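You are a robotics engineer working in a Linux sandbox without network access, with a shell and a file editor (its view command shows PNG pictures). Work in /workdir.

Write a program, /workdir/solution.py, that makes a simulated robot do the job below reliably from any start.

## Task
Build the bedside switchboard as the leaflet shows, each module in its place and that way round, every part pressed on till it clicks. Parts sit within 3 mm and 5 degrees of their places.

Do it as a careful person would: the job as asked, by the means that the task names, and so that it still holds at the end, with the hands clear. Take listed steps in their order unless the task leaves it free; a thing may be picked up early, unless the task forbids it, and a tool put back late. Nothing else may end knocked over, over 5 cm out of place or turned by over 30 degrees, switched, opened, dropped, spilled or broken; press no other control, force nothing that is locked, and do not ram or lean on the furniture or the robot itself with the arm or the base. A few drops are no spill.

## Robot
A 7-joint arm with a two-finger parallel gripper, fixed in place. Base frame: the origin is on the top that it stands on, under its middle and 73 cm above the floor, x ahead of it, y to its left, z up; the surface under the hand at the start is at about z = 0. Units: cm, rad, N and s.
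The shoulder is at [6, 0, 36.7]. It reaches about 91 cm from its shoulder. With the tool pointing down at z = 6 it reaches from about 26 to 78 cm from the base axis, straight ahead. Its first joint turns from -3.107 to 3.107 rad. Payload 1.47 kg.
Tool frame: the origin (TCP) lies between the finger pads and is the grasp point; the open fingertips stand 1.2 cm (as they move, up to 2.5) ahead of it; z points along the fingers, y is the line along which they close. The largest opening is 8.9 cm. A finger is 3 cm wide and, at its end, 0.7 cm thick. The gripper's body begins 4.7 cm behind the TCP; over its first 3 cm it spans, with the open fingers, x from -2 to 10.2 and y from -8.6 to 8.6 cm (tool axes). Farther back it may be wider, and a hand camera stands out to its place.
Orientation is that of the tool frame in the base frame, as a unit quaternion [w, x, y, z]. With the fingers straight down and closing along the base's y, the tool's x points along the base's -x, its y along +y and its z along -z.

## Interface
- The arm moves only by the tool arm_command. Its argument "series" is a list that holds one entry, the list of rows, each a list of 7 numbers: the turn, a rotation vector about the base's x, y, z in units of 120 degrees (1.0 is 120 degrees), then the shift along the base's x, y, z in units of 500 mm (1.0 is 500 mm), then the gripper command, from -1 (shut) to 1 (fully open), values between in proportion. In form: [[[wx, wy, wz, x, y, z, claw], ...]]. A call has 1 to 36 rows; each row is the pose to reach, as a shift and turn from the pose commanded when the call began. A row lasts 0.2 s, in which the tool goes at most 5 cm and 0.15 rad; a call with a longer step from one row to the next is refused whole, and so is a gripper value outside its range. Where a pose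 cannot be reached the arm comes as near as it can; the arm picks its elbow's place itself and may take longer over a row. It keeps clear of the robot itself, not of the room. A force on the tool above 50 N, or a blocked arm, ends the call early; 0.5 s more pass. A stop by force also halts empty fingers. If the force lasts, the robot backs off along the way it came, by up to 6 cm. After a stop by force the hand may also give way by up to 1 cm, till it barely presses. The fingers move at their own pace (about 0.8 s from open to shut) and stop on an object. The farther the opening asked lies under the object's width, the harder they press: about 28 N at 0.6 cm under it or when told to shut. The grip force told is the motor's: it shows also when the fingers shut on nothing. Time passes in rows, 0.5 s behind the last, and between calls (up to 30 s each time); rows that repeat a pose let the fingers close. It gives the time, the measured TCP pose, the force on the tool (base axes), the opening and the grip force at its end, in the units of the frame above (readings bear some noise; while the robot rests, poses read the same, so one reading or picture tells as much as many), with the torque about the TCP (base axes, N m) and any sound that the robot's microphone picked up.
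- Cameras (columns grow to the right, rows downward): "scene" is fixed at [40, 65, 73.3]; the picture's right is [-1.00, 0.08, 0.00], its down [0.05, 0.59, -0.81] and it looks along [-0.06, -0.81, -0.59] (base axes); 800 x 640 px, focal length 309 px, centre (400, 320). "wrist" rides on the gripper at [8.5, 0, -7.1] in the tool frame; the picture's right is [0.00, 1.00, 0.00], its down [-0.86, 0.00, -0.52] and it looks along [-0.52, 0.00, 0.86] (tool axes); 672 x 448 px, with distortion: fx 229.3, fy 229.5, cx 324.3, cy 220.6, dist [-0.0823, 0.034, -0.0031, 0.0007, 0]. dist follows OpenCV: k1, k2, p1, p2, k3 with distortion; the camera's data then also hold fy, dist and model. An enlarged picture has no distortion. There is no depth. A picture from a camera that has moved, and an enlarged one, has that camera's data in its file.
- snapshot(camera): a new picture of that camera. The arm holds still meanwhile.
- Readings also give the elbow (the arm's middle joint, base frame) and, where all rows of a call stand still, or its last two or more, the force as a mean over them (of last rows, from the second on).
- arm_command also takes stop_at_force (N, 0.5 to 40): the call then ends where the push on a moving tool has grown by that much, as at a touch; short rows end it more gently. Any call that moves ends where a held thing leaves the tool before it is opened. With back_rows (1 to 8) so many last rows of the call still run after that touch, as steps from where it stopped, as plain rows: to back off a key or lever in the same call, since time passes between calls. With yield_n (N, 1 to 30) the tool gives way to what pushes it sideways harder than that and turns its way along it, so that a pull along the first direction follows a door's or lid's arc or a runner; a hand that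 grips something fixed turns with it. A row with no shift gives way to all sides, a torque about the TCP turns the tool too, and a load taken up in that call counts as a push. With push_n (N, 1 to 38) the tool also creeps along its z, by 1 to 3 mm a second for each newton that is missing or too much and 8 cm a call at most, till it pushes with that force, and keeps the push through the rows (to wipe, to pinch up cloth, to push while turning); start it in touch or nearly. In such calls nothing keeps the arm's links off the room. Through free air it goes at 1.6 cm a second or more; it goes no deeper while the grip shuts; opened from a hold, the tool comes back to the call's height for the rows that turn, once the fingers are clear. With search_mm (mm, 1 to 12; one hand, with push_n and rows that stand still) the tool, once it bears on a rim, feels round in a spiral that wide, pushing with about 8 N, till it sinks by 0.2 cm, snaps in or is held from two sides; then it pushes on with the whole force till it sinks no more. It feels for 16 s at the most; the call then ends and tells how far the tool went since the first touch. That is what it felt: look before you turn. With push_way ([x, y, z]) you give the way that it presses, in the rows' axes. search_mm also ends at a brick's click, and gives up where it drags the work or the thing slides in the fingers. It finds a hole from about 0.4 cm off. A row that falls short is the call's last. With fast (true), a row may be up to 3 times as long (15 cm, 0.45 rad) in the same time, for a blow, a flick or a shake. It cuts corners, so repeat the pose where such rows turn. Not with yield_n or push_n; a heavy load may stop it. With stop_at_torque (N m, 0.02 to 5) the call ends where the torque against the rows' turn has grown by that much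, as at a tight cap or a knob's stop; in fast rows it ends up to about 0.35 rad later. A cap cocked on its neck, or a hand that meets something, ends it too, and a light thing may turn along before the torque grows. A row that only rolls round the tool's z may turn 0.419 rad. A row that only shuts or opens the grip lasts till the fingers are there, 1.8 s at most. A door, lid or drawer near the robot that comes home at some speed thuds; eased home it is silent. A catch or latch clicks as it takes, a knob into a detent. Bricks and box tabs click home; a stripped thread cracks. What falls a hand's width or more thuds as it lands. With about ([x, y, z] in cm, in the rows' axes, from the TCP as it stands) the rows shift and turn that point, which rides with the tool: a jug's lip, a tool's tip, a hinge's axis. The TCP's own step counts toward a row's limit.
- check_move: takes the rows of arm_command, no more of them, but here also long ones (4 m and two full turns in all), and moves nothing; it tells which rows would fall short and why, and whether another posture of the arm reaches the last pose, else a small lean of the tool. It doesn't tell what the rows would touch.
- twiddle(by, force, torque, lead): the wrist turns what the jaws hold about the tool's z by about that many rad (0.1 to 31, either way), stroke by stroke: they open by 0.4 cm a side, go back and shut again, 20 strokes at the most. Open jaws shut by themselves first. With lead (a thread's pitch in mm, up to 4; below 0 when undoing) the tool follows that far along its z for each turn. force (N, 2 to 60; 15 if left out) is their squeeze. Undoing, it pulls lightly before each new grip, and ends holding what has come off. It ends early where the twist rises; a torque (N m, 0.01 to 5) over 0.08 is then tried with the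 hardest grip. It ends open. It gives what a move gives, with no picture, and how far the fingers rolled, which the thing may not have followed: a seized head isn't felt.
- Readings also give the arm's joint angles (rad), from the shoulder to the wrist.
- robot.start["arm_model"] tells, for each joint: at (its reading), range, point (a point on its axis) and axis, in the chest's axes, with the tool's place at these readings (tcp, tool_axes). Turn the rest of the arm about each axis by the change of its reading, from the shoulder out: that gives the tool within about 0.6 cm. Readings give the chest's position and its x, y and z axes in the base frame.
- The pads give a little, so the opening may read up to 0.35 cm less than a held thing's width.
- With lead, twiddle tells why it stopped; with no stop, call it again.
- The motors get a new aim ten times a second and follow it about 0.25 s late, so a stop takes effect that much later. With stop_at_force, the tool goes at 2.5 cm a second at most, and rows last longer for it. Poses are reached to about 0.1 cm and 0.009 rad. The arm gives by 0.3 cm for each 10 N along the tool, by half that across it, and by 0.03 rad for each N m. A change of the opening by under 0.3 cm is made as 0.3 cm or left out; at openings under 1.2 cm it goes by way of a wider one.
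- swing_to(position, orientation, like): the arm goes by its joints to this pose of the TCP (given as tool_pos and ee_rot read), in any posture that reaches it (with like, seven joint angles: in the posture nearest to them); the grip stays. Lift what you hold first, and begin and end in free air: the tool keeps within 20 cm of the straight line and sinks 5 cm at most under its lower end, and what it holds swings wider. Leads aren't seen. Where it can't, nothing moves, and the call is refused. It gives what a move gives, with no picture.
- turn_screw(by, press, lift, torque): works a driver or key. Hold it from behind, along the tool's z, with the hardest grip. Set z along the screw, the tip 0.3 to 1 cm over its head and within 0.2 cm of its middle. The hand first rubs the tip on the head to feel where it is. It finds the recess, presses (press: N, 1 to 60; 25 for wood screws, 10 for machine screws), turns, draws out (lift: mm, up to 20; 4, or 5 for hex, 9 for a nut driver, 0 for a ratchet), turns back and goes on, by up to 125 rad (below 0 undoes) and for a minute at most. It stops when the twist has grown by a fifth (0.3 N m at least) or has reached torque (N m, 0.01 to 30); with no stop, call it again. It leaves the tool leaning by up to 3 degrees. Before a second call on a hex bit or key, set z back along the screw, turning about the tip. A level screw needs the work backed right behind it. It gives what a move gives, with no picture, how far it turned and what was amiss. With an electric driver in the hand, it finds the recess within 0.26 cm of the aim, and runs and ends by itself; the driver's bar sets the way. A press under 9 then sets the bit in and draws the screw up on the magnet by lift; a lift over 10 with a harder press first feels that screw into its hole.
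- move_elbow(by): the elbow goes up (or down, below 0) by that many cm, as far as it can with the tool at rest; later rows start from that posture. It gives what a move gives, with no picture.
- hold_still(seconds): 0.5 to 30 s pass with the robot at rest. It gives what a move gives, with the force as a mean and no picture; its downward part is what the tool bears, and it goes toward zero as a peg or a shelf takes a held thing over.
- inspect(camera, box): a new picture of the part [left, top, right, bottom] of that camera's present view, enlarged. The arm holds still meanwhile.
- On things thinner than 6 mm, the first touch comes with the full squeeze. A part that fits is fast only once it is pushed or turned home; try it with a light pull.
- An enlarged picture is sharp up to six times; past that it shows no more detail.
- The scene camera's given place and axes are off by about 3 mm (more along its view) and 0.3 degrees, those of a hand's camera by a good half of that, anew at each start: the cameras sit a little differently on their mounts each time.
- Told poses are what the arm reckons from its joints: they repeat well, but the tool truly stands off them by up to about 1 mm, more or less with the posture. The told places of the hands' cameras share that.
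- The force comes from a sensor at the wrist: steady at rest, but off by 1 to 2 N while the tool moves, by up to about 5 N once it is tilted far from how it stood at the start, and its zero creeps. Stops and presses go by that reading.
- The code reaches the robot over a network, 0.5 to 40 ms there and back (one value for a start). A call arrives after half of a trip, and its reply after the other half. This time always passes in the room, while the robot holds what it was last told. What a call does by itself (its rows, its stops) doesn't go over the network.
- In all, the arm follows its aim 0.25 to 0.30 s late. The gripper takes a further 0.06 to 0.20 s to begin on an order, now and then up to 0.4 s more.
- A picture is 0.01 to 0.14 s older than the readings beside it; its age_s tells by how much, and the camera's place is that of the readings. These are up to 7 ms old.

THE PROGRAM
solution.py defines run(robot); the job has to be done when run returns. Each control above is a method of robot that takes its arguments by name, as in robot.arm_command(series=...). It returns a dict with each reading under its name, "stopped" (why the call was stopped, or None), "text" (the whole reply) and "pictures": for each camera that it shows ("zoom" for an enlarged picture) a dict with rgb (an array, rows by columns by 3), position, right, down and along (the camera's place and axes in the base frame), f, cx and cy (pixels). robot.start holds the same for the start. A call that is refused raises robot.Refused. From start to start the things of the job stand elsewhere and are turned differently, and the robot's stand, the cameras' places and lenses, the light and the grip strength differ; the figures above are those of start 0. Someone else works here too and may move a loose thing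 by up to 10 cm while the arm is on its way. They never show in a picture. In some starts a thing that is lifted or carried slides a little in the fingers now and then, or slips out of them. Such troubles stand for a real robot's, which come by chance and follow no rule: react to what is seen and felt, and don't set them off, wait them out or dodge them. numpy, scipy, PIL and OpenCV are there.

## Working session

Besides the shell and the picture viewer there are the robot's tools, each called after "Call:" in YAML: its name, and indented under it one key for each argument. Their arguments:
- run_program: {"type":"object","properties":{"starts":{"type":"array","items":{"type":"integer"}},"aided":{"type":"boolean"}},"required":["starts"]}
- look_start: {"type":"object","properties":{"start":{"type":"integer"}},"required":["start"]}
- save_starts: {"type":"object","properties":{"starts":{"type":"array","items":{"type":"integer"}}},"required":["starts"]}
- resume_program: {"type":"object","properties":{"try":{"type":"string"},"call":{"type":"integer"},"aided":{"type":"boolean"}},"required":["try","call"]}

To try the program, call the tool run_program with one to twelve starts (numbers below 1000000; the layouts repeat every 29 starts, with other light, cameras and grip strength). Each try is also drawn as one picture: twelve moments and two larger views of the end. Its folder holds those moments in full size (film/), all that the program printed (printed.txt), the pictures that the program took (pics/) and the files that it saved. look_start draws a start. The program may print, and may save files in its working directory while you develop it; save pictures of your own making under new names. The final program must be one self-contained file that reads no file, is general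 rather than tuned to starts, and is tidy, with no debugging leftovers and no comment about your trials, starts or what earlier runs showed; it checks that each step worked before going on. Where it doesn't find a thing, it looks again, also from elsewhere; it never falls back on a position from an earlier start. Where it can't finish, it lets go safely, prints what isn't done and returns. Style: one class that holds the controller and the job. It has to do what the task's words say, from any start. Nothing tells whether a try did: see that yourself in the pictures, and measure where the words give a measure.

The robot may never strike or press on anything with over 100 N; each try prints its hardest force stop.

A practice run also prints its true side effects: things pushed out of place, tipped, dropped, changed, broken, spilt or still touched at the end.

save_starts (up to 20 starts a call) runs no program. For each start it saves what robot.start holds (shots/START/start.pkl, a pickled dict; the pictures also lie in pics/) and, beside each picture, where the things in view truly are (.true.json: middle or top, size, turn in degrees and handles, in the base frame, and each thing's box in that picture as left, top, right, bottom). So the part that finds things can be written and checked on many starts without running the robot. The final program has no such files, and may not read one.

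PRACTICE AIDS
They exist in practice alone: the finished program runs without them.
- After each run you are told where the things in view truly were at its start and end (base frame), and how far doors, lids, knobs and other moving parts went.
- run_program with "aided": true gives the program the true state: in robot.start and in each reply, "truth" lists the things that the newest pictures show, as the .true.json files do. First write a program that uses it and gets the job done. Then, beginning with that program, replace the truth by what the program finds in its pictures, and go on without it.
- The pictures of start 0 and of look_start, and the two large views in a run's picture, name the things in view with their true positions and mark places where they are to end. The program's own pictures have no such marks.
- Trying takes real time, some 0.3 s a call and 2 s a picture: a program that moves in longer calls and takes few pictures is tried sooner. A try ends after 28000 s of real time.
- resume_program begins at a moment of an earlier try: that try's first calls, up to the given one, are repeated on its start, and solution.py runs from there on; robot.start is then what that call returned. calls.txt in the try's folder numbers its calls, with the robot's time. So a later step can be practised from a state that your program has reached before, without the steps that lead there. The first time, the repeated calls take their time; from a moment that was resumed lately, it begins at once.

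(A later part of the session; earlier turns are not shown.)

```bash
cd /workdir; sed -n 1,320p src/30_robot.py
```

```text
# ---------------------------------------------------------------------------------- the job

STEPS_OF_LEAFLET = [("grid", (0, 0, 0)), *[(kind, (x, y, -0.8)) for kind, (x, y, _) in zip(ORDER, SLOTS)],
                    ("cover", (0, 0, 0.8)), *[("knob", (x, y, 2.6)) for x, y, _ in SLOTS[4:6]]]
WHOLE = (-54, 54, -28, 27)


def lies_in(part, place):
    """Whether a part lies in this place and only wants pressing."""
    off = inverse(place) @ likenesses(part)
    return part.tries < 2 and ((np.linalg.norm(off[:, :2, 3], axis=1) < 0.25) & (off[:, 2, 3] < 1.0)
                               & (np.linalg.norm(rotation_vector(off), axis=1) < (0.2 if part.kind == "knob" else 0.08))).any()


class Fitter:
    """Drives the arm and builds the switchboard. Whatever fails raises RuntimeError, and is then tried afresh."""

    def __init__(self, robot):
        self.robot = robot
        self.lens = robot.start["pictures"]["wrist"]
        self.mount = np.eye(4)
        self.room = UNKNOWN_ROOM
        self.shunned = blocks()
        self.site = self.seat = self.white = self.overview = self.lost_at = None
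        self.held = self.hold = self.taken_from = None
        self.loose, self.built, self.steps = [], [], list(STEPS_OF_LEAFLET)
        self.clicks = self.searches = self.surveys = self.checked = 0
        self.opening = WIDEST
        self.read(robot.start)

    # ---- moving

    def read(self, reply):
        w, x, y, z = reply["ee_rot"]
        self.pose = shift(reply["tool_pos"]) @ turn(Rotation.from_quat([x, y, z, w]).as_rotvec())
        self.joints = np.array(reply["joint angles"])
        self.width = reply["gripper_width"]
        self.reply = reply
        self.clicks += any(sound in reply.get("text", "").partition("heard:")[2] for sound in ("snap", "click"))
        if self.held and ("left the tool" in (reply["stopped"] or "") or reply["gripper_force"] < 3):
            kind, self.held, self.lost_at = self.held.kind, None, self.pose[:3, 3]
            raise RuntimeError(f"the {kind} slipped out of the fingers")

    def obstacles(self, but=None):
        return np.concatenate([self.room] + [solid_of(part) for part in self.loose + self.built if part is not but])

    def shun(self, T):
        """Keeps the next plans away from a tool pose that has failed."""
        self.shunned = np.concatenate([self.shunned, placed(T, blocks((-0.5, 0.5, -0.5, 0.5, -16, -15)))])

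    def in_the_way(self, but=None):
        return np.concatenate([self.obstacles(but), self.shunned])

    def work_so_far(self):
        return np.concatenate([solid_of(part) for part in self.built])

    def carried(self):
        return np.concatenate([hand(self.width)] + ([placed(self.hold, SHAPES[self.held.kind].blocks)] if self.held else []))

    def glide(self, *goals, opening=None, steps=(3.0, 3.0, 3.0), hold=0, **options):
        """Moves the tool straight through the goals, by such steps a row; tells whether the call was cut short."""
        self.opening = self.opening if opening is None else opening
        path = [self.pose]
        for goal, step in zip(goals, steps):
            start = path[-1]
            way, twist = (goal - start)[:3, 3], rotation_vector(goal @ inverse(start))
            count = int(max(np.linalg.norm(way) / step, np.linalg.norm(twist) / 0.12)) + 1
            for share in np.arange(1, count + 1) / count:
                path.append(turn(share * twist) @ start)
                path[-1][:3, 3] = start[:3, 3] + share * way
        path = np.array(path[1:] + path[-1:] * hold)
        claw = np.full((len(path), 1), np.clip(2 * self.opening / WIDEST - 1, -1, 1))
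        rows = np.hstack([rotation_vector(path @ inverse(self.pose)) / np.radians(120), (path - self.pose)[:, :3, 3] / 50, claw])
        try:
            self.read(self.robot.arm_command(series=[rows.tolist()], **options))
        except self.robot.Refused as refusal:
            raise RuntimeError(f"a move was refused: {refusal}") from refusal
        return self.reply["stopped"]

    def grip(self, opening):
        if abs(opening - self.opening) > 0.1 or abs(opening - self.width) > 0.3:
            self.glide(self.pose, opening=opening)

    def push(self, force, rows, **options):
        """Presses straight down on the spot; tells whether something clicked."""
        before = self.clicks
        self.glide(hold=rows, push_n=force, push_way=[0, 0, -1], **options)
        return self.clicks > before

    def swing(self, goal, splits=3):
        """One swing by the joints, cut up where it is refused or would stray far; tells whether the arm got there."""
        T = arm(sweep(self.joints, goal))[0]
        path = T[:, :3, 3]
        strays = np.linalg.norm(path - np.linspace(path[0], path[-1], len(path)), axis=1).max() > 17
        sinks = path[:, 2].min() < path[[0, -1], 2].min() - 4
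        if not (splits and (strays or sinks)):
            x, y, z, w = Rotation.from_matrix(T[-1, :3, :3]).as_quat().tolist()
            with suppress(self.robot.Refused):
                self.read(self.robot.swing_to(position=path[-1].tolist(), orientation=[w, x, y, z], like=goal.tolist()))
                if self.reply["stopped"]:
                    self.shun(self.pose)
                    raise RuntimeError(self.reply["stopped"])
                return True
        if not splits:
            self.shun(T[-1])
            return False
        return self.swing((self.joints + goal) / 2, splits - 1) and self.swing(goal, splits - 1)

    def travel(self, goal):
        """Takes the arm to a posture, by another way if one is refused."""
        known = len(self.shunned)
        for _ in range(3):
            stops = route(self.joints, goal, self.carried(), np.concatenate([self.obstacles(), self.shunned[known:]]))
            if stops is None:
                break
            if all(self.swing(stop) for stop in stops):
                return
        self.shun(arm(goal[None])[0][0])
        raise RuntimeError("the arm finds no way")

    def hover(self, T, near):
        q, reached = settle_joints(T[None], near[None])
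        if not reached[0]:
            raise RuntimeError("the work is out of reach")
        self.travel(q[0])

    def withdraw(self):
        """Takes the hand out from among the things: straight up with a load, else back along the fingers."""
        up = shift(np.linspace(1, LIFT, 4)[:, None] * Z) @ self.pose
        if self.held and hand_clearance(up, hand(self.width), self.obstacles()).min() > 0.2:
            self.glide(up[-1], steps=[1.2])
        else:
            first = shift((0.8 if self.held else 0.1) * Z) @ self.pose
            self.glide(first, first @ shift(-BACK * Z), steps=[1.2, 1.7])

    # ---- looking

    def look(self, target, side, far):
        """Puts the camera where it sees the target from as near to the given side as it can, if anywhere."""
        ring, about, roll, rise = lattice([0, 0.2, 0.4, 0.7], np.arange(6) * np.pi / 3, np.arange(12) * np.pi / 6, [0.2, 0.4]).T
        keep = (ring > 0) | (about == 0)
        facing = turn(np.arccos(unit(side)[2]) * unit(np.cross(Z, side))) @ spin(Z, about) @ spin(X, ring)
        camera = shift(target) @ facing @ shift(far * Z) @ DOWN @ spin(Z, roll) @ spin(X, -rise)
        T, fixed = camera @ inverse(CAMERA), self.in_the_way()
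        keep &= (facing[:, 2, 2] > 0.55) & ~hidden(camera[:, :3, 3], target + Z, STAND)
        keep[keep] = hand_clearance(T[keep], self.carried(), fixed) > 2.5
        q, cost = postures(T[keep], fixed, self.joints)
        cost += (5 * ring + rise)[keep]
        for best in np.argsort(cost)[:min(6, np.isfinite(cost).sum())]:
            with suppress(RuntimeError):
                self.travel(q[best])
                return True
        return False

    def photo(self, points):
        """An enlarged picture of the hand's camera that takes in the points."""
        lens = self.lens
        rays = carry(inverse(self.pose @ CAMERA), points)
        flat = np.clip(rays[:, :2] / np.maximum(rays[:, 2:], 1), -1.8, 1.8)
        square = np.minimum((flat ** 2).sum(1, keepdims=True), 2)
        pixels = flat * (1 + lens["dist"][0] * square + lens["dist"][1] * square ** 2) * lens["f"] + [lens["cx"], lens["cy"]]
        height, width = lens["rgb"].shape[:2]
        low = np.clip(pixels.min(0), 0, [width - 40, height - 110])
        high = np.clip(pixels.max(0), low + 30, [width, height - 70])
        picture = self.robot.inspect(camera="wrist", box=[int(v) for v in (*low, *high)])["pictures"]["zoom"]
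        return view_of(picture, self.mount, placed(self.pose, hand(self.width)[:-2]))

    def screens(self, but=None):
        return grown(np.concatenate([STAND, self.obstacles(but)]), -0.12)

    def find_site(self):
        """Finds the case; the room and the first survey are laid out from it."""
        outward = self.pose[:3, 3] * [1, 1, 0]
        self.glide(shift(-unit(outward) * max(0, np.linalg.norm(outward) - 36)) @ self.pose)
        views = []
        for x, y in ((38, -4), (35, -30), (35, 25), (42, -15), (42, 10), (28, -40), (28, 40)):
            if self.look(np.array([x, y, 2]), np.array([-0.1, 0, 1]), 46):
                views.append(self.photo(lattice([x - 23, x + 27], [y - 45, y + 45], [2])))
                pose = find_case(views[-1:]) if len(views) < 4 else find_case(views)
                if pose is not None:
                    self.built = [new_part("case", pose)]
                    self.lay_out(pose)
                    return
        raise RuntimeError("the case is not to be seen")

    def lay_out(self, case):
        self.site = shift(case[:3, 3] * [1, 1, 0]) @ spin(Z, heading(case))
        self.room = placed(self.site, ROOM)
        self.seat = self.site @ shift((BOARD_TOP + 4.2) * Z)

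    def views_of(self, middle, tiles, far, height=2):
        """Pictures of tiles (x0, x1, y0, y1) of the site from four sides, taken well above whatever lies there."""
        sides = carry(spin(Z, 0.6 * np.sin(2 * self.searches)), [[0, 0.1, 1], [-0.7, 0.35, 1], [0, -0.7, 1], [0.7, 0.35, 1]])
        views, room = [], self.room
        self.room = np.concatenate([room, placed(self.site, blocks((-60, 60, -35, 30, 0, min(9, self.pose[2, 3] - 4))))])
        try:
            for side in sides:
                if self.look(at(self.site, [*middle, height]), self.site[:3, :3] @ side, far):
                    views += [self.photo(carry(self.site, lattice(tile[:2], tile[2:], [height]))) for tile in tiles]
        finally:
            self.room = room
        return views

    def survey(self):
        """Looks the whole table over, and more closely at what it isn't sure of."""
        views = [view for x in (0, -34, 34) for view in self.views_of((x, 2), [(x - 18, x + 18, -25, 2), (x - 18, x + 18, 1, 27)], 37)]
        if self.white is None:
            case = self.built[0]
            case.pose = fit(SHAPES["case"], case.pose, views, blocks())[0]
            self.lay_out(case.pose)
            plates = [find_plate(kind, views, self.site, WHOLE, solid_of(case)) for kind in PLATES]
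            self.loose = [plate for plate in plates if plate]
            self.mount = calibrate([case] + self.loose, views)
            self.lay_out(case.pose)
            self.white = usual(tones_at(carry(self.site, lattice([-6, -3, 0, 3, 6], [-3, 0, 3], [2])), views, blocks()))
        self.take_stock(views, WHOLE, 0.5)
        self.surveys += 1
        for part in self.loose if self.surveys < 4 else []:
            if part.match < 0.6 and part.kind not in PLATES:
                self.forget(part)
                self.search(part.pose[:3, 3], 9)

    def search(self, place, reach):
        """Looks over the surroundings of a place."""
        x, y, _ = at(inverse(self.site), place)
        span = (x - reach, x + reach, y - reach, y + reach)
        self.take_stock(self.views_of((x, y), [span], max(2 * reach, 26)), span, 0.57)

    def search_work(self):
        """Looks whether a small part has fallen onto the work."""
        posture, before = self.overview
        middle = newly_there(before, self.view_from_above(posture), self.site)
        if middle is None or any(self.over_work(part) for part in self.loose):
            return
        x, y, z = at(inverse(self.site), middle)
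        self.room, room = np.concatenate([self.room, placed(self.site, blocks((-10, 10, -8, 8, 0, 12)))]), self.room
        try:
            views = self.views_of((x, y), [(x - 6, x + 6, y - 6, y + 6)], 24, z)
        finally:
            self.room = room
        self.searches += 1
        work, best = self.work_so_far(), new_part(None, None, 0.5)
        for kind in sorted(set(self.wanted())):
            poses, scores = guesses_on_work(kind, middle, work)
            places = [self.seat @ shift(spot) for other, spot in self.steps if look_of(other) == kind]
            sunk = (shift(np.array([0.2, 0.7, 1.3, 2])[:, None, None] * Z) @ places).reshape(-1, 4, 4)
            T, match = best_fit(kind, np.concatenate([poses, sunk]), np.concatenate([scores, np.zeros(len(sunk))]), views, grown(work, -0.15), 10)
            best = new_part(kind, T, match) if match > best.match else best
        if best.kind:
            self.loose.append(best)
            study(best, views, self.screens(best))
            self.name_modules()

    def account_for_parts(self):
        """Looks for a part that has fallen or gone from its place: on the work, nearby, and then everywhere."""
        if self.lost_at is None:
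            return
        plate_lost = set(PLATES) & set(self.missing())
        if self.wanted() and len(self.built) > 1:
            self.search_work()
        if self.missing():
            self.search(self.lost_at, 22 if plate_lost else 14)
        self.lost_at = None
        if self.missing():
            self.survey()

    def missing(self):
        kinds = [kind for kind, _ in self.steps]
        for part in self.loose:
            kinds.remove(part.kind)
        return kinds

    def wanted(self):
        return [look_of(kind) for kind in self.missing() if kind not in PLATES]

    def forget(self, part):
        self.loose = [other for other in self.loose if other is not part]

    def lose(self, part):
        self.forget(part)
        self.lost_at = part.pose[:3, 3]

    def over_work(self, part):
        x, y, z = at(inverse(self.site) @ part.pose, middle_of(part.kind))
        return abs(x) < 11 and abs(y) < 8.5 and z > 5

    def take_stock(self, views, span, least):
        """Brings what is known of the loose parts in a span of the site up to date."""
        def inside(part):
            x, y, _ = at(inverse(self.site), part.pose[:3, 3])
            return span[0] + 1 < x < span[1] - 1 and span[2] + 1 < y < span[3] - 1

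        self.searches += 1
        self.loose = [part for part in self.loose if not inside(part) or self.confirm(part, views)]
        for kind in sorted(set(PLATES) & set(self.missing())):
            plate = find_plate(kind, views, self.site, span, self.work_so_far())
            self.loose += [plate] if plate else []
        known = np.concatenate([STAND, placed(self.site, NOT_PARTS)] + [solid_of(part) for part in self.loose + self.built])
        found = find_small(views, self.white, self.site, span, known, self.wanted(), least) if self.wanted() else []
        self.loose += found
        seen = [part for part in self.loose if inside(part) or any(part is new for new in found)]
        for part in seen:
            study(part, views, self.screens(part))
        self.name_modules()
        for part in seen:
            part.pose = rested(part.kind, part.pose, self.site)

    def name_modules(self):
        parts = [part for part in self.loose + [self.held] if part and part.kind in NARROW]
        identify(parts, [kind for kind, _ in self.steps if kind in NARROW], self.white)

    def confirm(self, part, views):
        """Fits a part anew about where it was; tells whether it is there, or at least may be there out of sight."""
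        form, others, middle = SHAPES[part.kind], self.screens(part), at(part.pose, middle_of(part.kind))
        if sum(len(edges_in_view(form, part.pose, view, others)[0]) for view in views) < 22:
            return True
        T, match = fit(form, part.pose, views, others, slack=LEVEL)
        if match < SURE and part.kind not in PLATES:
```

```bash
cd /workdir; sed -n 320,600p src/30_robot.py
```

```text
        if match < SURE and part.kind not in PLATES:
            x, y, yaw = lattice(*[np.arange(-5, 6) * 0.3] * 2, np.arange(-3, 4) * 0.17).T
            poses = shift(middle + np.column_stack([x, y, 0 * x])) @ spin(Z, yaw) @ shift(-middle) @ part.pose
            other = fit(form, poses[rough_match(form, poses, views).argmax()], views, others, slack=LEVEL)
            T, match = other if other[1] > match + 0.05 else (T, match)
        part.match = match
        if match > 0.45:
            part.pose = T @ spin(Z, -heading(inverse(part.pose) @ T)) if part.kind == "knob" else T
        return match > 0.45

    def view_from_above(self, posture):
        self.grip(WIDEST)
        self.travel(posture)
        return self.photo(carry(self.site, lattice([-11, 11], [-8.5, 8.5], [7.5])))

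    def check_work(self):
        """Measures where the work stands now: from one side, and from the other too if it has moved or a plate is next."""
        q, cost = postures(self.site @ shift(21 * Z) @ DOWN @ spin(Z, np.array([0, np.pi])), self.obstacles(), self.joints)
        base = [part for part in self.built if part.kind in ("case",) + PLATES][-1]
        form, views, T, match = SHAPES[base.kind], [], None, 0
        others = grown(np.concatenate([blocks()] + [solid_of(part) for part in self.built[2:] if base.kind == "grid"]), 0.15)
        thorough = base is self.built[-1] or self.steps[0][0] in PLATES
        for best in np.argsort(cost)[:np.isfinite(cost).sum()]:
            views.append(self.view_from_above(q[best]))
            self.overview = q[best], views[-1]
            T, match = fit(form, base.pose, views, others, (0.4, 0.3, 0.2, 0.15, 0.1, 0.1), LEVEL)
            if not thorough and match > 0.5 and np.abs(carry(T - base.pose, corners(form.blocks))).max() < 0.17:
                return
        if match < 0.4:
            guess = flat_guesses(form, base.pose[2, 3], views, self.site, (-12, 12, -12, 12), 1)[0][1]
            T, match = fit(form, guess @ spin(Z, np.pi * (guess[:3, 0] @ self.site[:3, 0] < 0)), views, others, slack=LEVEL)
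        if match < 0.4:
            raise RuntimeError("the work is not to be made out")
        change = T @ inverse(base.pose)
        self.seat = change @ self.seat
        for part in self.built:
            part.pose = change @ part.pose

    # ---- handling

    def pick(self, part, plan):
        """Takes a part up as planned. Tells False if a last look at it calls for a new plan."""
        self.grip(plan.width + plan.play)
        self.travel(plan.start)
        kind, before = part.kind, part.pose
        views = [self.photo(corners(grown(solid_of(part), 1.8)))]
        if not self.confirm(part, views):
            self.lose(part)
            raise RuntimeError(f"the {kind} is no longer where it was")
        study(part, views, self.screens(part))
        self.name_modules()
        change = inverse(before) @ part.pose
        if part.kind != kind or np.linalg.norm(change[:3, 3]) > 0.7 or np.linalg.norm(rotation_vector(change)) > 0.15:
            return False
        pose = part.pose @ inverse(before) @ plan.pose
        T = pose @ plan.grip
        self.glide(T @ shift(-0.75 * BACK * Z), T, stop_at_force=6)
        arrived = np.linalg.norm((self.pose - T)[:3, 3]) < 0.4
        if arrived:
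            self.glide(self.pose, opening=plan.width - 0.8)
        if not (arrived and -0.55 < self.width - plan.width < 0.6):
            self.lose(part)
            self.shun(T)
            self.grip(plan.width + plan.play)
            self.withdraw()
            raise RuntimeError(f"the fingers missed the {kind}" if arrived else f"the fingers met something by the {kind}")
        self.forget(part)
        self.held, self.hold, self.taken_from = part, inverse(self.pose) @ pose, (pose, plan.start)
        self.withdraw()
        return True

    def let_go(self, play):
        part, self.held = self.held, None
        part.pose = self.pose @ self.hold
        self.loose.append(part)
        self.glide(self.pose, opening=min(self.width + play, WIDEST))
        return part

    def put(self, goal, end):
        """Lowers the held part till it touches the ground in the given pose, and lets it settle there."""
        self.travel(end)
        T = goal @ inverse(self.hold)
        self.glide(shift(1.5 * Z) @ T, shift(0.5 * Z) @ T, shift(-0.35 * Z) @ T, steps=(1, 1, 0.17), stop_at_force=3)
        part = self.let_go(1.2)
        part.pose = goal if self.over_work(part) else settled(part.kind, part.pose, self.site)
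        part.moves += 1
        self.withdraw()

    def rake(self, part, plan):
        self.grip(0)
        self.travel(plan.start)
        part.pose = shift(0.8 * plan.way) @ part.pose
        self.lose(part)
        if not self.glide(plan.begin, stop_at_force=6):
            self.glide(shift(plan.way) @ plan.begin, steps=[0.35], stop_at_force=8)
        self.withdraw()

    def rearrange(self, part):
        """Brings a small part one move nearer to standing upright in the open; tells whether there is such a move."""
        plan = plan_turning(part, self.site, self.in_the_way(part), self.joints)
        if plan:
            if self.pick(part, plan):
                self.put(plan.goal, plan.end)
            return True
        plan = plan_raking(part, self.site, self.in_the_way(part), self.joints)
        if plan:
            self.rake(part, plan)
        return plan is not None

    def free(self, part):
        """Moves a part, or else one of its neighbours, so that it becomes easier to take."""
        near = [other for other in self.loose if other is not part and distance(other.pose[:3, 3], solid_of(part)).min() < 12]
        near.sort(key=lambda other: np.linalg.norm((other.pose - part.pose)[:3, 3]))
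        if not any(self.rearrange(other) for other in [part] + near if other.kind not in PLATES):
            self.shunned = blocks()
            self.lose(part)
            raise RuntimeError(f"the {part.kind} can't be reached")

    def make_room(self):
        """Moves the small parts that the growing switchboard would shut in."""
        later = np.concatenate([self.room, placed(self.site, blocks((-10.5, 10.5, -8, 8, 0, 8.7)))])
        for _ in range(8):
            self.account_for_parts()
            near = [part for part in self.loose if part.kind not in PLATES and distance(part.pose[:3, 3], later[-1:])[0] < 9]
            if not any(self.rearrange(part) for part in near if not ways_to_take(part, 0.8, 5, later, self.joints)):
                return

    def next_part(self, kind):
        """The loose part to deal with next: one that lies on the work, else the one of the kind that is nearest to ready."""
        self.account_for_parts()
        if all(part.kind != kind for part in self.loose):
            if len(self.built) > 1:
                self.search_work()
            if all(part.kind != kind for part in self.loose):
                self.survey()
        parts = [part for part in self.loose if part.kind == kind or self.over_work(part)]
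        if not parts:
            raise RuntimeError(f"the {kind} is not to be found")
        return max(parts, key=lambda part: (self.over_work(part), part.pose[2, 2] > 0.99, part.moves))

    # ---- building

    def check_hold(self):
        """Looks at the held part, in case it has slid in the fingers or is not what it seemed."""
        part, T = self.held, self.pose @ self.hold
        form, give = SHAPES[part.kind], 0.03 if part.kind == "knob" else 0.3
        views = [self.photo(corners(grown(placed(T, form.blocks), 0.8)))]
        slid, turned = [fit(form, T, views, blocks(), (0.6, 0.45, 0.3, 0.2, 0.15, 0.1), slack, self.pose[:3, :3]) for slack in
                        ((give / 3, 0.05, give, 0.002, 0.01, 0.002), (0.4, 0.05, 0.4, 0.002, 0.2, 0.002))]
        part.pose = (turned if turned[1] > slid[1] + (0.22 if part.kind == "knob" else 0.12) else slid)[0]
        self.hold = inverse(self.pose) @ part.pose
        if part.kind in NARROW:
            part.step = None
            study(part, views, blocks())
            self.name_modules()

    def height_over(self, place):
        return (self.pose @ self.hold - place)[2, 3]

    def set_in(self, place, near):
        """Sets the held part in its place and pushes it home as far as the fingers can; tells whether it clicked."""
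        kind, before = self.held.kind, self.clicks
        rise, depth = (5.0, 0.0) if kind in PLATES else (2.8, 0.3) if kind == "knob" else (5.5, 0.9)
        self.hover(shift(rise * Z) @ place @ inverse(self.hold), near)
        for attempt in range(3):
            self.check_hold()
            if self.held.kind != kind:
                raise RuntimeError(f"what seemed the {kind} is the {self.held.kind}")
            T = place @ inverse(self.hold)
            self.glide(shift((rise - 0.5) * Z) @ T, shift((depth + 1.5) * Z) @ T, shift(depth * Z) @ T, steps=(1, 1, 0.25), stop_at_force=4)
            for _ in range(3):
                if kind != "cover" and self.clicks == before and self.height_over(place) > depth + 0.35:
                    self.push(8, 3, search_mm=4 + attempt)
            entered = self.height_over(place) < (1.6 if kind == "cover" else depth + 0.45)
            for force in (25, 34):
                if kind not in PLATES and self.clicks == before and (entered or kind == "knob"):
                    self.push(force, 6, yield_n=2)
            if entered or self.clicks > before:
                return self.clicks > before
            self.glide(shift(0.8 * Z) @ self.pose, shift(rise * Z) @ T, steps=(0.4, 1))
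        raise RuntimeError(f"the {kind} won't go into its place")

    def press_home(self, part, place):
        """Presses on a part with the shut fingers, in its middle and then round about, till it clicks."""
        if part.kind in PLATES:
            spots = [(0, 0), (-8.6, 0), (8.6, 0), (0, -6.8), (0, 6.8), (0, 0)]
        else:
            spots = [(0.5, y) for y in ((0,) if part.kind == "knob" else (0, -1.5, 1.5, 0))]
        top, before = corners(SHAPES[part.kind].blocks)[:, 2].max(), self.clicks
        part.tries += 1
        self.grip(0)
        for x, y in spots:
            T = shift(at(place, [x, y, top]) + lead(0) * Z) @ spin(Z, heading(place)) @ DOWN @ spin(Z, np.array([0, np.pi]))
            q, cost = postures(T, self.obstacles(), self.joints)
            T = T[cost.argmin()]
            self.hover(shift(3 * Z) @ T, q[cost.argmin()])
            self.glide(shift(1.2 * Z) @ T, T, steps=(1, 0.25), stop_at_force=5)
            if self.clicks == before:
                self.push(36, 8, yield_n=2)
            excess = (self.pose - T)[2, 3]
            self.glide(shift(4 * Z) @ self.pose)
            if self.clicks > before:
                return
        if excess > 0.1:
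            part.pose = shift(excess * Z) @ place
            raise RuntimeError(f"the {part.kind} won't click home")
        print(f"the {part.kind} is down in its place, but was not heard to click")

    def do_step(self):
        """Does the next step of the leaflet."""
        kind, spot = self.steps[0]
        if self.checked < len(self.built):
            self.check_work()
            self.checked = len(self.built)
        if kind == "grid":
            self.make_room()
        place = self.seat @ shift(spot)
        for _ in range(9):
            part, clicked = self.next_part(kind), False
            if part.kind == kind and lies_in(part, place):
                break
            plan = plan_setting(part, place, self.in_the_way(part), self.joints) if part.kind == kind else None
            if not plan:
                self.free(part)
            elif self.pick(part, plan):
                clicked = self.set_in(place, plan.end)
                self.glide(shift(np.clip(0.03 * self.reply["ft_force"][2], 0, 1) * Z) @ self.pose)
                self.let_go(0.8)
                self.glide(shift(3 * Z) @ self.pose)
                break
        else:
            raise RuntimeError(f"the {kind} won't come to hand")
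        if not clicked:
            self.press_home(part, place)
        self.forget(part)
        self.built.append(new_part(kind, place))
        self.steps.pop(0)
        self.shunned = blocks()

    def recover(self):
        """Puts back what is held, and takes the hand clear."""
        if self.held:
            self.put(*self.taken_from)
        elif hand_clearance(self.pose, hand(self.width), self.obstacles())[0] < 1.2:
            self.withdraw()

    def finish(self):
        """Leaves the hand empty and clear of everything."""
        with suppress(RuntimeError):
            self.recover()
        with suppress(RuntimeError):
            if self.held:
                self.glide(shift(-self.pose[2, 3] * Z) @ self.pose, steps=[1.5], stop_at_force=4)
                self.let_go(1.2)
                self.withdraw()
            self.glide(shift(max(0, 22 - self.pose[2, 3]) * Z) @ self.pose, stop_at_force=8)

    def work(self):
        failures = 0
        for _ in range(100):
            if not self.steps or failures > 9:
                break
            try:
                if failures:
                    self.recover()
                if self.site is None:
                    self.find_site()
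                if not self.surveys:
                    self.survey()
                self.do_step()
                failures = 0
            except (RuntimeError, ValueError, IndexError) as trouble:
                print(trouble)
                failures += 1
        self.finish()
        print("not done: " + ", ".join(kind for kind, _ in self.steps) if self.steps else "the switchboard is built")


def run(robot):
    Fitter(robot).work()
```

```bash
cd /workdir; cat src/20_vision.py
```

```text
# ---------------------------------------------------------------------------------- seeing

TONES = np.array([[1 / 3, 1, 0], [1 / 3, -1, 1], [1 / 3, 0, -1]], np.float32)
CONTRAST = np.array([1, 2, 2], np.float32)
LEVEL = (1, 1, 0.001, 0.0003, 0.0003, 0.3)
SURE = 0.64


def view_of(picture, mount, in_front):
    """A picture with its camera. Its tones are brightness, red over green and green over blue, as logs."""
    told = np.eye(4)
    told[:3] = np.column_stack([picture[key] for key in ("right", "down", "along", "position")])
    tones = np.log(cv2.GaussianBlur(picture["rgb"].astype(np.float32), (0, 0), 0.8) + 8) @ TONES
    return SimpleNamespace(told=told, pose=told @ mount, f=picture["f"], tones=tones, in_front=in_front,
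                           centre=np.array([picture["cx"], picture["cy"]]) - 0.5)


def project(view, points):
    """The points' pixels, and whether they lie in the picture."""
    rays = (points - view.pose[:3, 3]) @ view.pose[:3, :3]
    pixels = rays[..., :2] / np.maximum(rays[..., 2:], 0.5) * view.f + view.centre
    return pixels, (rays[..., 2] > 2) & (pixels > 2).all(-1) & (pixels < np.array(view.tones.shape[1::-1]) - 3).all(-1)


def sample(image, pixels):
    flat = pixels.reshape(-1, 2).astype(np.float32)
    padded = np.concatenate([flat, np.zeros((512 - len(flat) % 512, 2), np.float32)]).reshape(-1, 512, 2)
    values = cv2.remap(image, padded, None, cv2.INTER_LINEAR, borderMode=cv2.BORDER_REPLICATE)
    return values.reshape((-1,) + image.shape[2:])[:len(flat)].reshape(pixels.shape[:-1] + image.shape[2:])


def in_sight(view, points, others):
    """The points' pixels, and whether neither the hand nor other blocks hide them."""
    pixels, seen = project(view, points)
    if seen.any():
        eye, middle = view.pose[:3, 3], points[seen].mean(0)
        spread = np.linalg.norm(points[seen] - middle, axis=1).max()
        screens = np.concatenate([view.in_front, others])
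        share = np.linspace(0, 1, 25)[:, None]
        near = distance(middle + share * (eye - middle), screens) < (1 - share) * spread + np.linalg.norm(eye - middle) / 48
        seen[seen] = ~hidden(points[seen], eye, screens[near.any(0)])
    return pixels, seen


def edges_in_view(form, T, view, others):
    """The places and directions of the shape's edge marks that the camera sees, and which have a bright side."""
    place, first, second, extra = form.marks.transpose(1, 0, 2)
    eye = at(inverse(T), view.pose[:3, 3])
    a, b = ((eye - place) * first).sum(1), ((eye - place) * second).sum(1)
    both = (a > 0) & (b > 0)
    shown = ((a > 0) != (b > 0)) | (both & (extra[:, 1] > 0))
    if len(form.blocks) > 1:
        shown[shown] = ~hidden((place + 0.02 * (first + second))[shown], eye, form.blocks)
    share = np.where(both, 0.5, (a > 0) != (a + b > 0))[:, None]
    points = carry(T, (place - extra[:, :1] * (share * second + (1 - share) * first))[shown])
    seen = in_sight(view, points, others)[1]
    return points[seen], unit(np.cross(first, second))[shown][seen] @ T[:3, :3].T, extra[shown][seen, 2:] > 0


def edge_equations(form, T, views, others, reach):
    """Normal equations that draw the shape (first six) and the camera's mount (last six) onto the pictures' edges.

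    Also gives the share of the marks that lie on an edge already.
    """
    H, g, hits, count = np.zeros((12, 12)), np.zeros(12), 0, 1e-9
    for view in views:
        points, ways, bright = edges_in_view(form, T, view, others)
        if len(points) < 8:
            continue
        R = view.pose[:3, :3]
        rays, pixels = (points - view.pose[:3, 3]) @ R, project(view, points)[0]
        along = unit(project(view, points + 0.01 * ways)[0] - pixels)
        across = along[:, ::-1] * [1, -1]
        grain = np.median(rays[:, 2]) / view.f
        pace = max(1.0, reach / grain / 14)
        last = int(max(reach / grain / pace, 2)) + 2
        offsets = np.arange(-last, last + 1) * pace
        strip = pixels[:, None, None] + across[:, None, None] * offsets[:, None, None] \
            + along[:, None, None] * (np.linspace(-0.12, 0.12, 5)[:, None] / grain)
        profile = sample(view.tones, strip).mean(2) * CONTRAST
        slope = np.linalg.norm(profile[:, 2:] - profile[:, :-2], axis=2)
        inner = slope[:, 1:-1]
        peak = (inner >= slope[:, :-2]) & (inner >= slope[:, 2:]) & ~(bright & (profile[:, 3:-1, 0] > profile[:, 1:-3, 0]))
        best = (peak * inner / (inner + 0.3) * np.exp(-(offsets[2:-2] / offsets[-2]) ** 2)).argmax(1)
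        rows = np.arange(len(best))
        left, top, right = slope[rows, best], slope[rows, best + 1], slope[rows, best + 2]
        error = (offsets[best + 2] + 0.5 * pace * (left - right) / np.minimum(left - 2 * top + right, -1e-6)) * grain
        clear = np.clip((top - 0.03) / 0.07, 0, 1) * peak[rows, best]
        noise = np.hypot(0.7 * grain, 0.025)
        weight = clear / (1 + (error / max(noise, reach / 2.5)) ** 2) ** 2 / noise ** 2 / 4
        normal = np.column_stack([across, -(across * rays[:, :2]).sum(1) / rays[:, 2]])
        J = np.hstack([normal @ R.T, np.cross(points - T[:3, 3], normal @ R.T), -normal, -np.cross(rays, normal)])
        H += J.T @ (J * weight[:, None])
        g += J.T @ (weight * error)
        hits += (clear * np.exp(-0.5 * (error / (1.5 * noise)) ** 2)).sum()
        count += len(points)
    return H, g, hits / max(count, 25)


def nudged(T, change):
    """The pose shifted, and turned about its own origin."""
    out = turn(change[3:]) @ T
    out[:3, 3] = T[:3, 3] + change[:3]
    return out


def fit(form, T, views, others, reaches=(0.5, 0.35, 0.25, 0.15, 0.1), slack=(1, 1, 1, 0.3, 0.3, 0.3), axes=np.eye(3)):
    """The pose near T at which the shape's edges lie on the pictures', and how well they do.

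    The slack tells how far off T may be, in shift along and turn about the axes.
    """
    both = np.kron(np.eye(2), axes)
    prior, start, match = both @ np.diag(1 / np.square(slack)) @ both.T, T, 0
    for reach in reaches:
        H, g, match = edge_equations(form, T, views, others, reach)
        gone = np.concatenate([(T - start)[:3, 3], rotation_vector(T @ inverse(start))])
        T = nudged(T, np.linalg.solve(H[:6, :6] + prior, g[:6] - prior @ gone))
    return T, match


def calibrate(parts, views):
    """How the camera truly sits on its mount, from large parts seen in several views. Corrects views and parts."""
    mount, nothing = np.eye(4), blocks()
    prior = np.diag(1 / np.square([0.15, 0.15, 0.2, 0.004, 0.004, 0.004])) * 10
    for reach in (0.4, 0.3, 0.2, 0.15, 0.12, 0.1):
        A, b = prior.copy(), -prior @ np.concatenate([mount[:3, 3], rotation_vector(mount)])
        systems = [edge_equations(SHAPES[part.kind], part.pose, views, nothing, reach)[:2] for part in parts]
        for H, g in systems:
            link = np.linalg.solve(H[:6, :6] + np.eye(6), H[:6, 6:]).T
            A += H[6:, 6:] - link @ H[:6, 6:]
            b += g[6:] - link @ g[:6]
        change = np.linalg.solve(A, b)
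        mount = mount @ shift(change[:3]) @ turn(change[3:])
        for part, (H, g) in zip(parts, systems):
            part.pose = nudged(part.pose, np.linalg.solve(H[:6, :6] + np.eye(6), g[:6] - H[:6, 6:] @ change))
        for view in views:
            view.pose = view.told @ mount
    return mount


def tones_at(points, views, others):
    """The tones that each view shows at the points; not a number where it doesn't see them."""
    tones = np.full((len(views),) + points.shape, np.nan)
    for row, view in zip(tones, views):
        pixels, seen = in_sight(view, points, others)
        row[seen] = sample(view.tones, pixels[seen])
    return tones


def usual(tones):
    """The median of the tones that were seen, or None."""
    tones = tones.reshape(-1, 3)
    tones = tones[np.isfinite(tones[:, 0])]
    return np.median(tones, 0) if len(tones) else None


def flat_guesses(form, floor, views, frame, span, count=4):
    """Scores and poses, up to half a turn, at which a shape that is level in a frame matches the pictures best."""
    cell, size = 0.35, 38
    xs, ys = np.arange(span[0], span[1], cell), np.arange(span[2], span[3], cell)
    marks = form.marks[form.marks[:, 2, 2] > 0.5]
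    marks = marks[marks[:, 0, 2] == marks[0, 0, 2]]
    points = carry(frame, lattice(xs, ys, [floor + marks[0, 0, 2]])).reshape(len(xs), len(ys), 3)
    field, seen = np.zeros((len(xs), len(ys), 2), np.float32), np.full((len(xs), len(ys), 1), 0.5, np.float32)
    for view in views:
        pixels, inside = project(view, points)
        dx, dy = np.gradient(sample(cv2.blur(view.tones, (3, 3)), pixels) * CONTRAST, axis=(0, 1))
        lines = np.stack([(dx * dx - dy * dy).sum(2), (2 * dx * dy).sum(2)], 2)
        field += inside[..., None] * lines / ((dx * dx + dy * dy).sum(2, keepdims=True) + 0.006)
        seen += inside[..., None]
    field = cv2.copyMakeBorder(cv2.GaussianBlur(field / seen, (0, 0), 0.6), *[size] * 4, cv2.BORDER_CONSTANT)
    yaws, scores = np.arange(0, np.pi, np.pi / 72), []
    for yaw in yaws:
        i, j = np.rint(carry(spin(Z, yaw), marks[:, 0])[:, :2] / cell + size).astype(int).T
        angle = 2 * (np.arctan2(marks[:, 1, 1], marks[:, 1, 0]) + yaw)
        template = np.zeros((2 * size + 1, 2 * size + 1, 2), np.float32)
        template[i, j] = np.column_stack([np.cos(angle), np.sin(angle)])
        scores.append(cv2.matchTemplate(field, template, cv2.TM_CCORR))
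    score, yaw, guesses = np.max(scores, 0), yaws[np.argmax(scores, 0)], []
    for _ in range(count):
        i, j = np.unravel_index(score.argmax(), score.shape)
        guesses.append((score[i, j], frame @ shift([xs[i], ys[j], floor]) @ spin(Z, yaw[i, j])))
        score[max(i - 3, 0):i + 4, max(j - 3, 0):j + 4] = -np.inf
    return guesses


def find_case(views):
    """The case's pose: a rim with a bright floor inside, darker all round, and a red post in a corner."""
    form, nothing, best = SHAPES["case"], blocks(), (0.3, None)
    for _, guess in flat_guesses(form, BOARD_TOP, views, np.eye(4), (10, 70, -55, 55), 8):
        for T in (guess, guess @ spin(Z, np.pi)):
            T, match = fit(form, T, views, nothing, (0.8, 0.5, 0.4, 0.3), (1, 1, 0.02, 0.002, 0.002, 0.1))
            spots = lattice([-6, 0, 6], [-4, 0, 4], [4.8]), lattice([-13, 13], [-6, 0, 6], [0]), np.array([[-9.2, 6.7, 5.6]])
            inside, outside, post = [usual(tones_at(carry(T, points), views, nothing)) for points in spots]
            if all(tone is not None for tone in (inside, outside, post)) and match > best[0] and post[1] - inside[1] > 0.4 \
                    and inside[0] - inside[2] > outside[0] - outside[2] + 0.3:
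                best = match, T
    return best[1]


def leaning_frames(site, work):
    """Frames whose floors touch the work from above and at a slant from all sides."""
    points = carry(inverse(site), corners(work))
    about, slant = np.vstack([[0, 0], lattice(np.arange(16) * np.pi / 8, np.arange(1, 8) * 0.11)]).T
    turns = spin(Z, about) @ spin(Y, slant) @ spin(Z, -about)
    heights = turns[:, :3, 2] @ points.T
    touching = heights > heights.max(1, keepdims=True) - 0.1
    return site @ shift(touching @ points / touching.sum(1, keepdims=True)) @ turns


def find_plate(kind, views, site, span, work):
    """The grid or the cover as a part, or None. It may lie on the ground, on the work or against it."""
    form, best = SHAPES[kind], new_part(kind, None, 0.45)
    near_work = span[0] < 15 and span[1] > -15
    on_ground = [(floor, site, span) for floor in (0.3, 3.2)]
    on_work = [(floor, site, (-9, 9, -9, 9)) for floor in (6, 7, 8)] \
        + [(-0.4, frame, (-13, 13, -13, 13)) for frame in leaning_frames(site, work)]
    for planes in ([(BOARD_TOP, site, span)], on_ground, on_work if near_work else []):
        guesses = [guess for floor, frame, area in planes for guess in flat_guesses(form, floor, views, frame, area, 3)]
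        for _, guess in sorted(guesses, key=lambda found: -found[0])[:6]:
            for T in (guess, guess @ spin(Z, np.pi))[:2 if kind == "grid" else 1]:
                T, match = fit(form, T, views, blocks(), (0.8, 0.6, 0.4, 0.3, 0.2, 0.15))
                best = new_part(kind, T, match) if match > best.match else best
        if best.match > 0.62:
            break
    return None if best.pose is None else best


def ramp(values, low, high):
    return np.clip((values - low) / (high - low), 0, 1)


def standing_out(view, white, known):
    """For each pixel: how unlike the brown board and table it is, how dark, and whether it misses the known blocks."""
    light, red, yellow = np.moveaxis(view.tones - white.astype(np.float32), 2, 0)
    brown = light[::4, ::4][(red + yellow)[::4, ::4] > 0.18]
    light = light - (np.percentile(brown, 60) if brown.size else -0.7)
    unlike = np.maximum.reduce([ramp(red + yellow, 0.18, 0.11), ramp(yellow - 1.6 * red, 0.04, 0.075), ramp(red, 0.35, 0.45)])
    height, width = light.shape
    pixels = lattice(np.arange(3, height, 7), np.arange(3, width, 7))[:, ::-1]
    ends = carry(view.pose, 150 * np.column_stack([(pixels - view.centre) / view.f, np.ones(len(pixels))]))
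    free = ~hidden(ends, view.pose[:3, 3], np.concatenate([known, view.in_front])).reshape(len(range(3, height, 7)), -1)
    free = cv2.resize(free.astype(np.float32), (width, height)) > 0.9
    return np.dstack([unlike, ramp(light, -0.25, -0.6) * ramp(red, 0.4, 0.3), free]).astype(np.float32)


CELL, KERNEL, STRAY = 0.4, 8, 3


def carve(views, white, site, span, known):
    """Cells of the span: their places, how surely something fills them, and how dark that is."""
    axes = [np.arange(low, high, CELL) for low, high in np.reshape(span, (3, 2))]
    cells = lattice(*axes)
    above = (cells[:, 2] > ground(cells)) & (cells[:, 2] < 6.5)
    points = carry(site, cells[above]).astype(np.float32)
    least, sums, count = np.ones(len(points)), np.zeros((len(points), 2)), np.zeros(len(points))
    for view in views:
        pixels, inside = project(view, points)
        values = sample(standing_out(view, white, known), pixels[inside])
        inside[inside] = telling = values[:, 2] > 0.5
        least[inside] = np.minimum(least[inside], values[telling, 0])
        sums[inside] += values[telling, :2]
        count[inside] += 1
    mean = sums / np.maximum(count, 1)[:, None]
    filled = (0.55 * least + 0.45 * mean[:, 0]) * np.minimum(count / 2, 1)
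    carved, size = np.zeros((2, len(cells)), np.float32), [len(axis) for axis in axes]
    carved[:, above] = filled, filled * mean[:, 1]
    return cells.reshape(size + [3]), carved.reshape([2] + size)


@cache
def templates(kind):
    """A small part's turns about its middle, for each the weights of the cells round it, and how unlikely it is."""
    if kind == "knob":
        angles = np.concatenate([[[0, 0, 0]], lattice(np.arange(8) * np.pi / 8, [0], [np.pi / 2])])
    else:
        angles = np.concatenate([lattice(np.arange(12) * np.pi / 12, [0, -0.3, 0.3, -0.65, 0.65], np.arange(16) * np.pi / 8),
                                 lattice(np.arange(24) * np.pi / 12, [np.pi / 2], [0])])
    turns = spin(Z, angles[:, 0]) @ spin(X, angles[:, 1]) @ spin(Y, angles[:, 2]) @ shift(-middle_of(kind))
    cells, solid = lattice(*[np.arange(-KERNEL, KERNEL + 1) * CELL] * 3), SHAPES[kind].blocks[:2]
    weights = np.zeros((len(turns), 2, len(cells)), np.float32)
    for weight, T in zip(weights, turns):
        depth = distance(carry(inverse(T), cells), solid)
        inside = ramp(depth, 0.2, -0.2)
        beside = ramp(depth.min(1), 0, 0.4) * ramp(depth.min(1), 1.1, 0.7) * ramp(cells[:, 2], 1.0, 0.0)
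        weight[0] = inside.max(1) - 0.8 * beside
        weight[1] = inside @ ([-1] if kind == "knob" else [0.25, -0.4])
        weight /= np.sqrt(inside.max(1).sum())
    leaning = np.abs(np.sin(2 * angles[:, 1:])).sum(1) > 0.1
    return turns, weights.reshape(len(turns), -1) / np.sqrt(inside.max(1).sum()), leaning


def ground(points):
    """The height of the board or table under points of the site."""
    return BOARD_TOP * (np.abs(points[..., :2] - ROOM[1, 0, :2]) < ROOM[1, 4, :2]).all(-1)


def settled(kind, T, site):
    """The pose in which a part comes to lie flat on the ground from the pose T."""
    if kind == "knob":
        T, ups = T @ spin(Z, np.arctan2(T[2, 1], T[2, 0])), np.array([Z, -Z, X])
    else:
        ups = unit(np.array([Z, -Z, X + 0.045 * Z, 0.045 * Z - X, Y + 0.11 * Z, 0.11 * Z - Y]))
    up, middle = T[:3, :3] @ ups[(ups @ T[2, :3]).argmax()], at(T, middle_of(kind))
    flat = shift(middle) @ turn(unit(np.cross(up, Z)) * np.arccos(min(up[2], 1))) @ shift(-middle) @ T
    points = carry(inverse(site), corners(placed(flat, SHAPES[kind].blocks)))
    return shift((ground(points) - points[:, 2]).max() * Z) @ flat


def rested(kind, T, site):
    """The pose T made to lie flat on the ground, if it nearly does."""
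    flat = settled(kind, T, site)
    floor = ground(carry(inverse(site), corners(placed(flat, SHAPES[kind].blocks))))
    leeway = 0.25 if kind == "knob" or floor.min() == floor.max() else 0.08
    near = np.linalg.norm(at(flat - T, middle_of(kind))) < 0.3 and kind not in PLATES
    turned = flat[:3, 2] @ T[:3, 2] if kind == "knob" else flat[2, :3] @ T[2, :3]
    return flat if near and turned > np.cos(leeway) else T


def small_guesses(kind, cells, patch, count):
    """The poses in the site at which a part rests on the ground and suits the carved patch best, and their scores.

    The cells are the places that its middle may take.
    """
    turns, weights, leaning = templates(kind)
    windows = np.lib.stride_tricks.sliding_window_view(patch, (2,) + (2 * KERNEL + 1,) * 3).reshape(-1, weights.shape[1])
    scores = (weights @ windows.T).reshape(len(turns), -1, cells.shape[2])
    places = cells[:, :, 0].reshape(-1, 3)
    points = carry(turns, corners(SHAPES[kind].blocks))[:, None] + places[:, None]
    floor = ground(points)
    rise = (floor - points[..., 2]).max(2)
    level = np.clip(np.rint(rise / CELL).astype(int), 0, cells.shape[2] - 1)
    scores = np.take_along_axis(scores, level[..., None], 2)[..., 0] - (floor.min(2) == floor.max(2)) * leaning[:, None]
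    i, j = np.unravel_index(np.argsort(-scores, None)[:count], scores.shape)
    return shift(places[j] + rise[i, j, None] * Z) @ turns[i], scores[i, j]


def rough_match(form, poses, views):
    """For many poses at once: how far the shape's edges run along the pictures' edges, within a few mm."""
    place, first, second, extra = form.marks[::2].astype(np.float32).transpose(1, 0, 2)
    poses = poses.astype(np.float32)
    points, ways = carry(poses, place), unit(np.cross(first, second)) @ poses[:, :3, :3].transpose(0, 2, 1)
    total, count = np.zeros(len(poses)), np.ones(len(poses))
    for view in views:
        pixels, inside = project(view, points)
        if inside.mean() < 0.5:
            continue
        low, high = pixels[inside].min(0).astype(int), pixels[inside].max(0).astype(int) + 3
        tones = view.tones[low[1]:high[1], low[0]:high[0]] * CONTRAST
        dx, dy = (cv2.Sobel(tones, -1, *order, scale=0.25) for order in ((1, 0), (0, 1)))
        lines = np.dstack([(dy * dy - dx * dx).sum(2), -2 * (dx * dy).sum(2)]) / ((dx * dx + dy * dy).sum(2, keepdims=True) + 0.004)
        blur = 0.13 * view.f / np.linalg.norm(view.pose[:3, 3] - poses[0, :3, 3])
        field = sample(cv2.GaussianBlur(lines, (0, 0), blur), pixels - low)
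        sight = (inverse(poses) @ view.pose[:, 3])[:, None, :3] - place
        a, b = (sight * first).sum(2) > 0, (sight * second).sum(2) > 0
        shown = inside & ((a != b) | (a & b & (extra[:, 1] > 0)))
        u, v = np.moveaxis(unit(project(view, points + 0.1 * ways)[0] - pixels), 2, 0)
        total += (shown * (field[..., 0] * (u * u - v * v) + field[..., 1] * 2 * u * v)).sum(1)
        count += shown.sum(1)
    return total / count


def best_fit(kind, poses, scores, views, others, tries):
    """Fits a part from the most promising of many rough poses on; gives the best pose and its match."""
    form, middles, fits = SHAPES[kind], at(poses, middle_of(kind)), []
    scores = scores + np.concatenate([rough_match(form, some, views) for some in np.array_split(poses, len(poses) // 5000 + 1)])
    for _ in range(tries):
        best = scores.argmax()
        fits.append(fit(form, poses[best], views, others, (0.45, 0.3, 0.25, 0.2, 0.15, 0.1)))
        alike = (poses[:, :3, 2] @ poses[best, :3, 2] > 0.92) & (np.abs(poses[:, :3, 1] @ poses[best, :3, 1]) > 0.92)
        scores[alike & (np.linalg.norm(middles - middles[best], axis=1) < 0.7)] = -np.inf
    return fit(form, max(fits, key=lambda found: found[1])[0], views, others, (0.4, 0.3, 0.2, 0.15, 0.1, 0.1))


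STEPS = {"switch": (1.03, 0.02, 0.03), "indicator": (1.03, 0.02, 0.03), "blank": (0.95, 0.07, 0.19), "dimmer": (0.62, 0, -0.01),
         "fan": (0.38, -0.27, -0.35), "red": (0.17, 1.0, 0.1), "charger": (-0.15, 0.02, 0.03)}


def face_tones(T, points, normal, views, others):
    """For each view that faces them, the mean tones at points of one face of a part; else not a number."""
    points, normal = carry(T, points), T[:3, :3] @ normal
    tones = tones_at(points, views, others).mean(1)
    tones[[unit(view.pose[:3, 3] - points[0]) @ normal < 0.25 for view in views]] = np.nan
    return tones


def study(part, views, others):
    """Notes a part's colours, and turns its pose the right way round where its outline doesn't tell."""
    def face(xs, ys, zs, normal, T=part.pose):
        return face_tones(T, lattice(xs, ys, zs), normal, views, others)

    def sides(x, y, zs):
        return np.array([face([s * x], [-1.4, -0.5, 0.5, 1.4], zs, s * X) for s in (-1, 1)]
                        + [face([-0.62, 0.62], [s * y], zs, s * Y) for s in (-1, 1)])

    if part.kind == "knob":
        ends = [usual(face([0], [0], [z], s * Z) - face([-0.45, 0.45], [-0.45, 0.45], [z], s * Z)) for z, s in ((1.5, 1), (0, -1))]
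        if sum(s * (-end[0] - 0.4) for end, s in zip(ends, (1, -1)) if end is not None) > 0:
            part.pose = part.pose @ shift(1.5 * Z) @ spin(Y, np.pi)
    elif part.kind == "grid":
        turns = part.pose @ spin(Z, np.array([0, np.pi]))
        gaps = [[usual(np.abs(face([x], [y], [1.4], Z, T) - face([0.7 * x], [0], [1.4], Z, T)))
                 for x, y in ((-9.2, 6.7), (-4.6, -2.8), (-4.6, -4.2))] for T in turns]
        if sum(b @ CONTRAST - a @ CONTRAST for a, b in zip(*gaps) if a is not None and b is not None) > 0:
            part.pose = turns[1]
    elif part.kind == "socket":
        turns = part.pose @ spin(Z, np.arange(4) * np.pi / 2)
        holes = [usual(face([0], [1.18], [3.3], Z, T) + 2 * face([-0.95, 0.95], [-0.85], [3.3], Z, T)) for T in turns]
        part.pose = turns[np.argmin([np.inf if tone is None else tone[0] for tone in holes])]
    elif part.kind != "cover":
        step = usual(sides(1.1, 2.25, [2.75]) - sides(1.0, 2.0, [0.6, 1.4]))
        top = usual(face([-0.3, 0.3], [-1.1, 1.1], [3.4], Z))
        if step is not None:
            part.step = step if part.step is None else (part.step + step) / 2
        part.top = part.top if top is None else top


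def identify(parts, kinds, white):
    """Gives each narrow module the one of the kinds that its colours suit best."""
    costs = np.zeros((len(parts), len(kinds)))
    for (i, j), _ in np.ndenumerate(costs):
        part, kind = parts[i], kinds[j]
        if part.step is not None:
            costs[i, j] = np.linalg.norm((part.step - STEPS[kind]) * [1, 2, 2.5])
        if part.top is not None:
            costs[i, j] += 0.5 * (((part.top - white)[1:].min() > 0.33 and kind != "red") != (kind == "indicator"))
    for i, j in zip(*linear_sum_assignment(costs)):
        parts[i].kind = kinds[j]


def find_small(views, white, site, span, known, wanted, least):
    """The modules and knobs in a span of the site that match at least so well. All narrow modules are called blank."""
    margin = (KERNEL + STRAY) * CELL
    span = np.concatenate([np.add(span, [-margin, margin] * 2), [0.6 - KERNEL * CELL, 4.3 + KERNEL * CELL]])
    cells, carved = carve(views, white, site, span, grown(known, 0.2))
    found, reach = [], KERNEL + STRAY
    tried = np.pad(np.zeros(np.subtract(cells.shape[:2], 2 * reach), bool), reach, constant_values=True)
    for _ in range(3 * len(wanted) + 6):
        mass = (carved[0] * (cells[..., 2] < ground(cells) + 2.2)).sum(2) * CELL
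        promise = (ndimage.gaussian_filter(mass, 1.6) - 0.8 * ndimage.gaussian_filter(mass, 6)) * ~tried
        promise += 0.5 * ndimage.gaussian_filter(mass, 3.5) * ~tried
        i, j = np.unravel_index(promise.argmax(), promise.shape)
        sure = [part.kind for part in found if part.match > SURE]
        if promise[i, j] < 0.2 or len(sure) == len(wanted):
            break
        close = slice(i - reach, i + reach + 1), slice(j - reach, j + reach + 1)
        middles = cells[close][KERNEL:-KERNEL, KERNEL:-KERNEL, KERNEL:-KERNEL]
        near = [view for view in views if project(view, at(site, middles.mean((0, 1, 2))))[1]]
        others = np.concatenate([known] + [solid_of(part) for part in found])
        best = new_part(None, None, least)
        for kind, count, tries in (("blank", 900, 3), ("socket", 500, 2), ("knob", 150, 2)):
            if sure.count(kind) < wanted.count(kind):
                guesses, scores = small_guesses(kind, middles, carved[(slice(None), *close)], count)
                if scores[0] > 0.15:
                    T, match = best_fit(kind, site @ guesses, 0.3 * scores, near, grown(others, -0.15), tries)
                    best = new_part(kind, T, match) if match > best.match else best
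        if best.kind:
            found.append(best)
            carved[(slice(None), *close)] *= distance(carry(site, cells[close]), solid_of(best)).min(-1) > 0.7
        tried[i - 3:i + 4, j - 3:j + 4] = True
    found.sort(key=lambda part: -part.match)
    return [part for kind in sorted(set(wanted)) for part in [one for one in found if one.kind == kind][:wanted.count(kind)]]


def newly_there(before, after, site):
    """The middle of what has come to lie on the work between two like pictures of it, or None."""
    xs, ys = np.arange(-10.5, 10.5, 0.1), np.arange(-8, 8, 0.1)
    points = carry(site, lattice(xs, ys, [8])).reshape(len(xs), len(ys), 3)
    change = np.subtract(*[sample(view.tones, project(view, points)[0]) for view in (before, after)])
    change = np.linalg.norm((change - np.median(change, (0, 1))) * CONTRAST, axis=2)
    patches = ndimage.label(ndimage.binary_closing(ndimage.binary_opening(change > 0.22, np.ones((4, 4))), np.ones((7, 7))))[0]
    sizes = np.bincount(patches.ravel(), minlength=2)[1:]
    if sizes.max() < 90:
        return None
    middle = points[patches == sizes.argmax() + 1].mean(0)
    sight = after.pose[:3, 3] - middle
    return middle + sight / sight[2]


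def guesses_on_work(kind, middle, work):
    """Poses in which a small part rests on the work near a place, and how likely they are."""
    turns, _, leaning = templates(kind)
    level = lattice(*[np.arange(-30, 31) * 0.2] * 2, [0]) + middle
    below = (np.abs(in_blocks(level, work)[..., :2]) < work[:, 4, :2]).all(-1)
    heights = (below * (work[:, 0, 2] + work[:, 4, 2])).max(1).reshape(61, 61).astype(np.float32)
    offsets = lattice(*[np.arange(-6, 7) * 0.3] * 2, [0])
    points = carry(turns, np.concatenate([SHAPES[kind].marks[::4, 0], corners(SHAPES[kind].blocks)]))
    rise = np.array([(sample(heights, (points + offset)[..., 1::-1] / 0.2 + 30) - points[..., 2]).max(1) for offset in offsets])
    poses = shift((offsets + middle * [1, 1, 0])[:, None] + (rise - 0.25 * leaning)[..., None] * Z) @ turns
    return poses.reshape(-1, 4, 4), (-0.015 * (offsets ** 2).sum(1, keepdims=True) - 0.03 * leaning).ravel()
```

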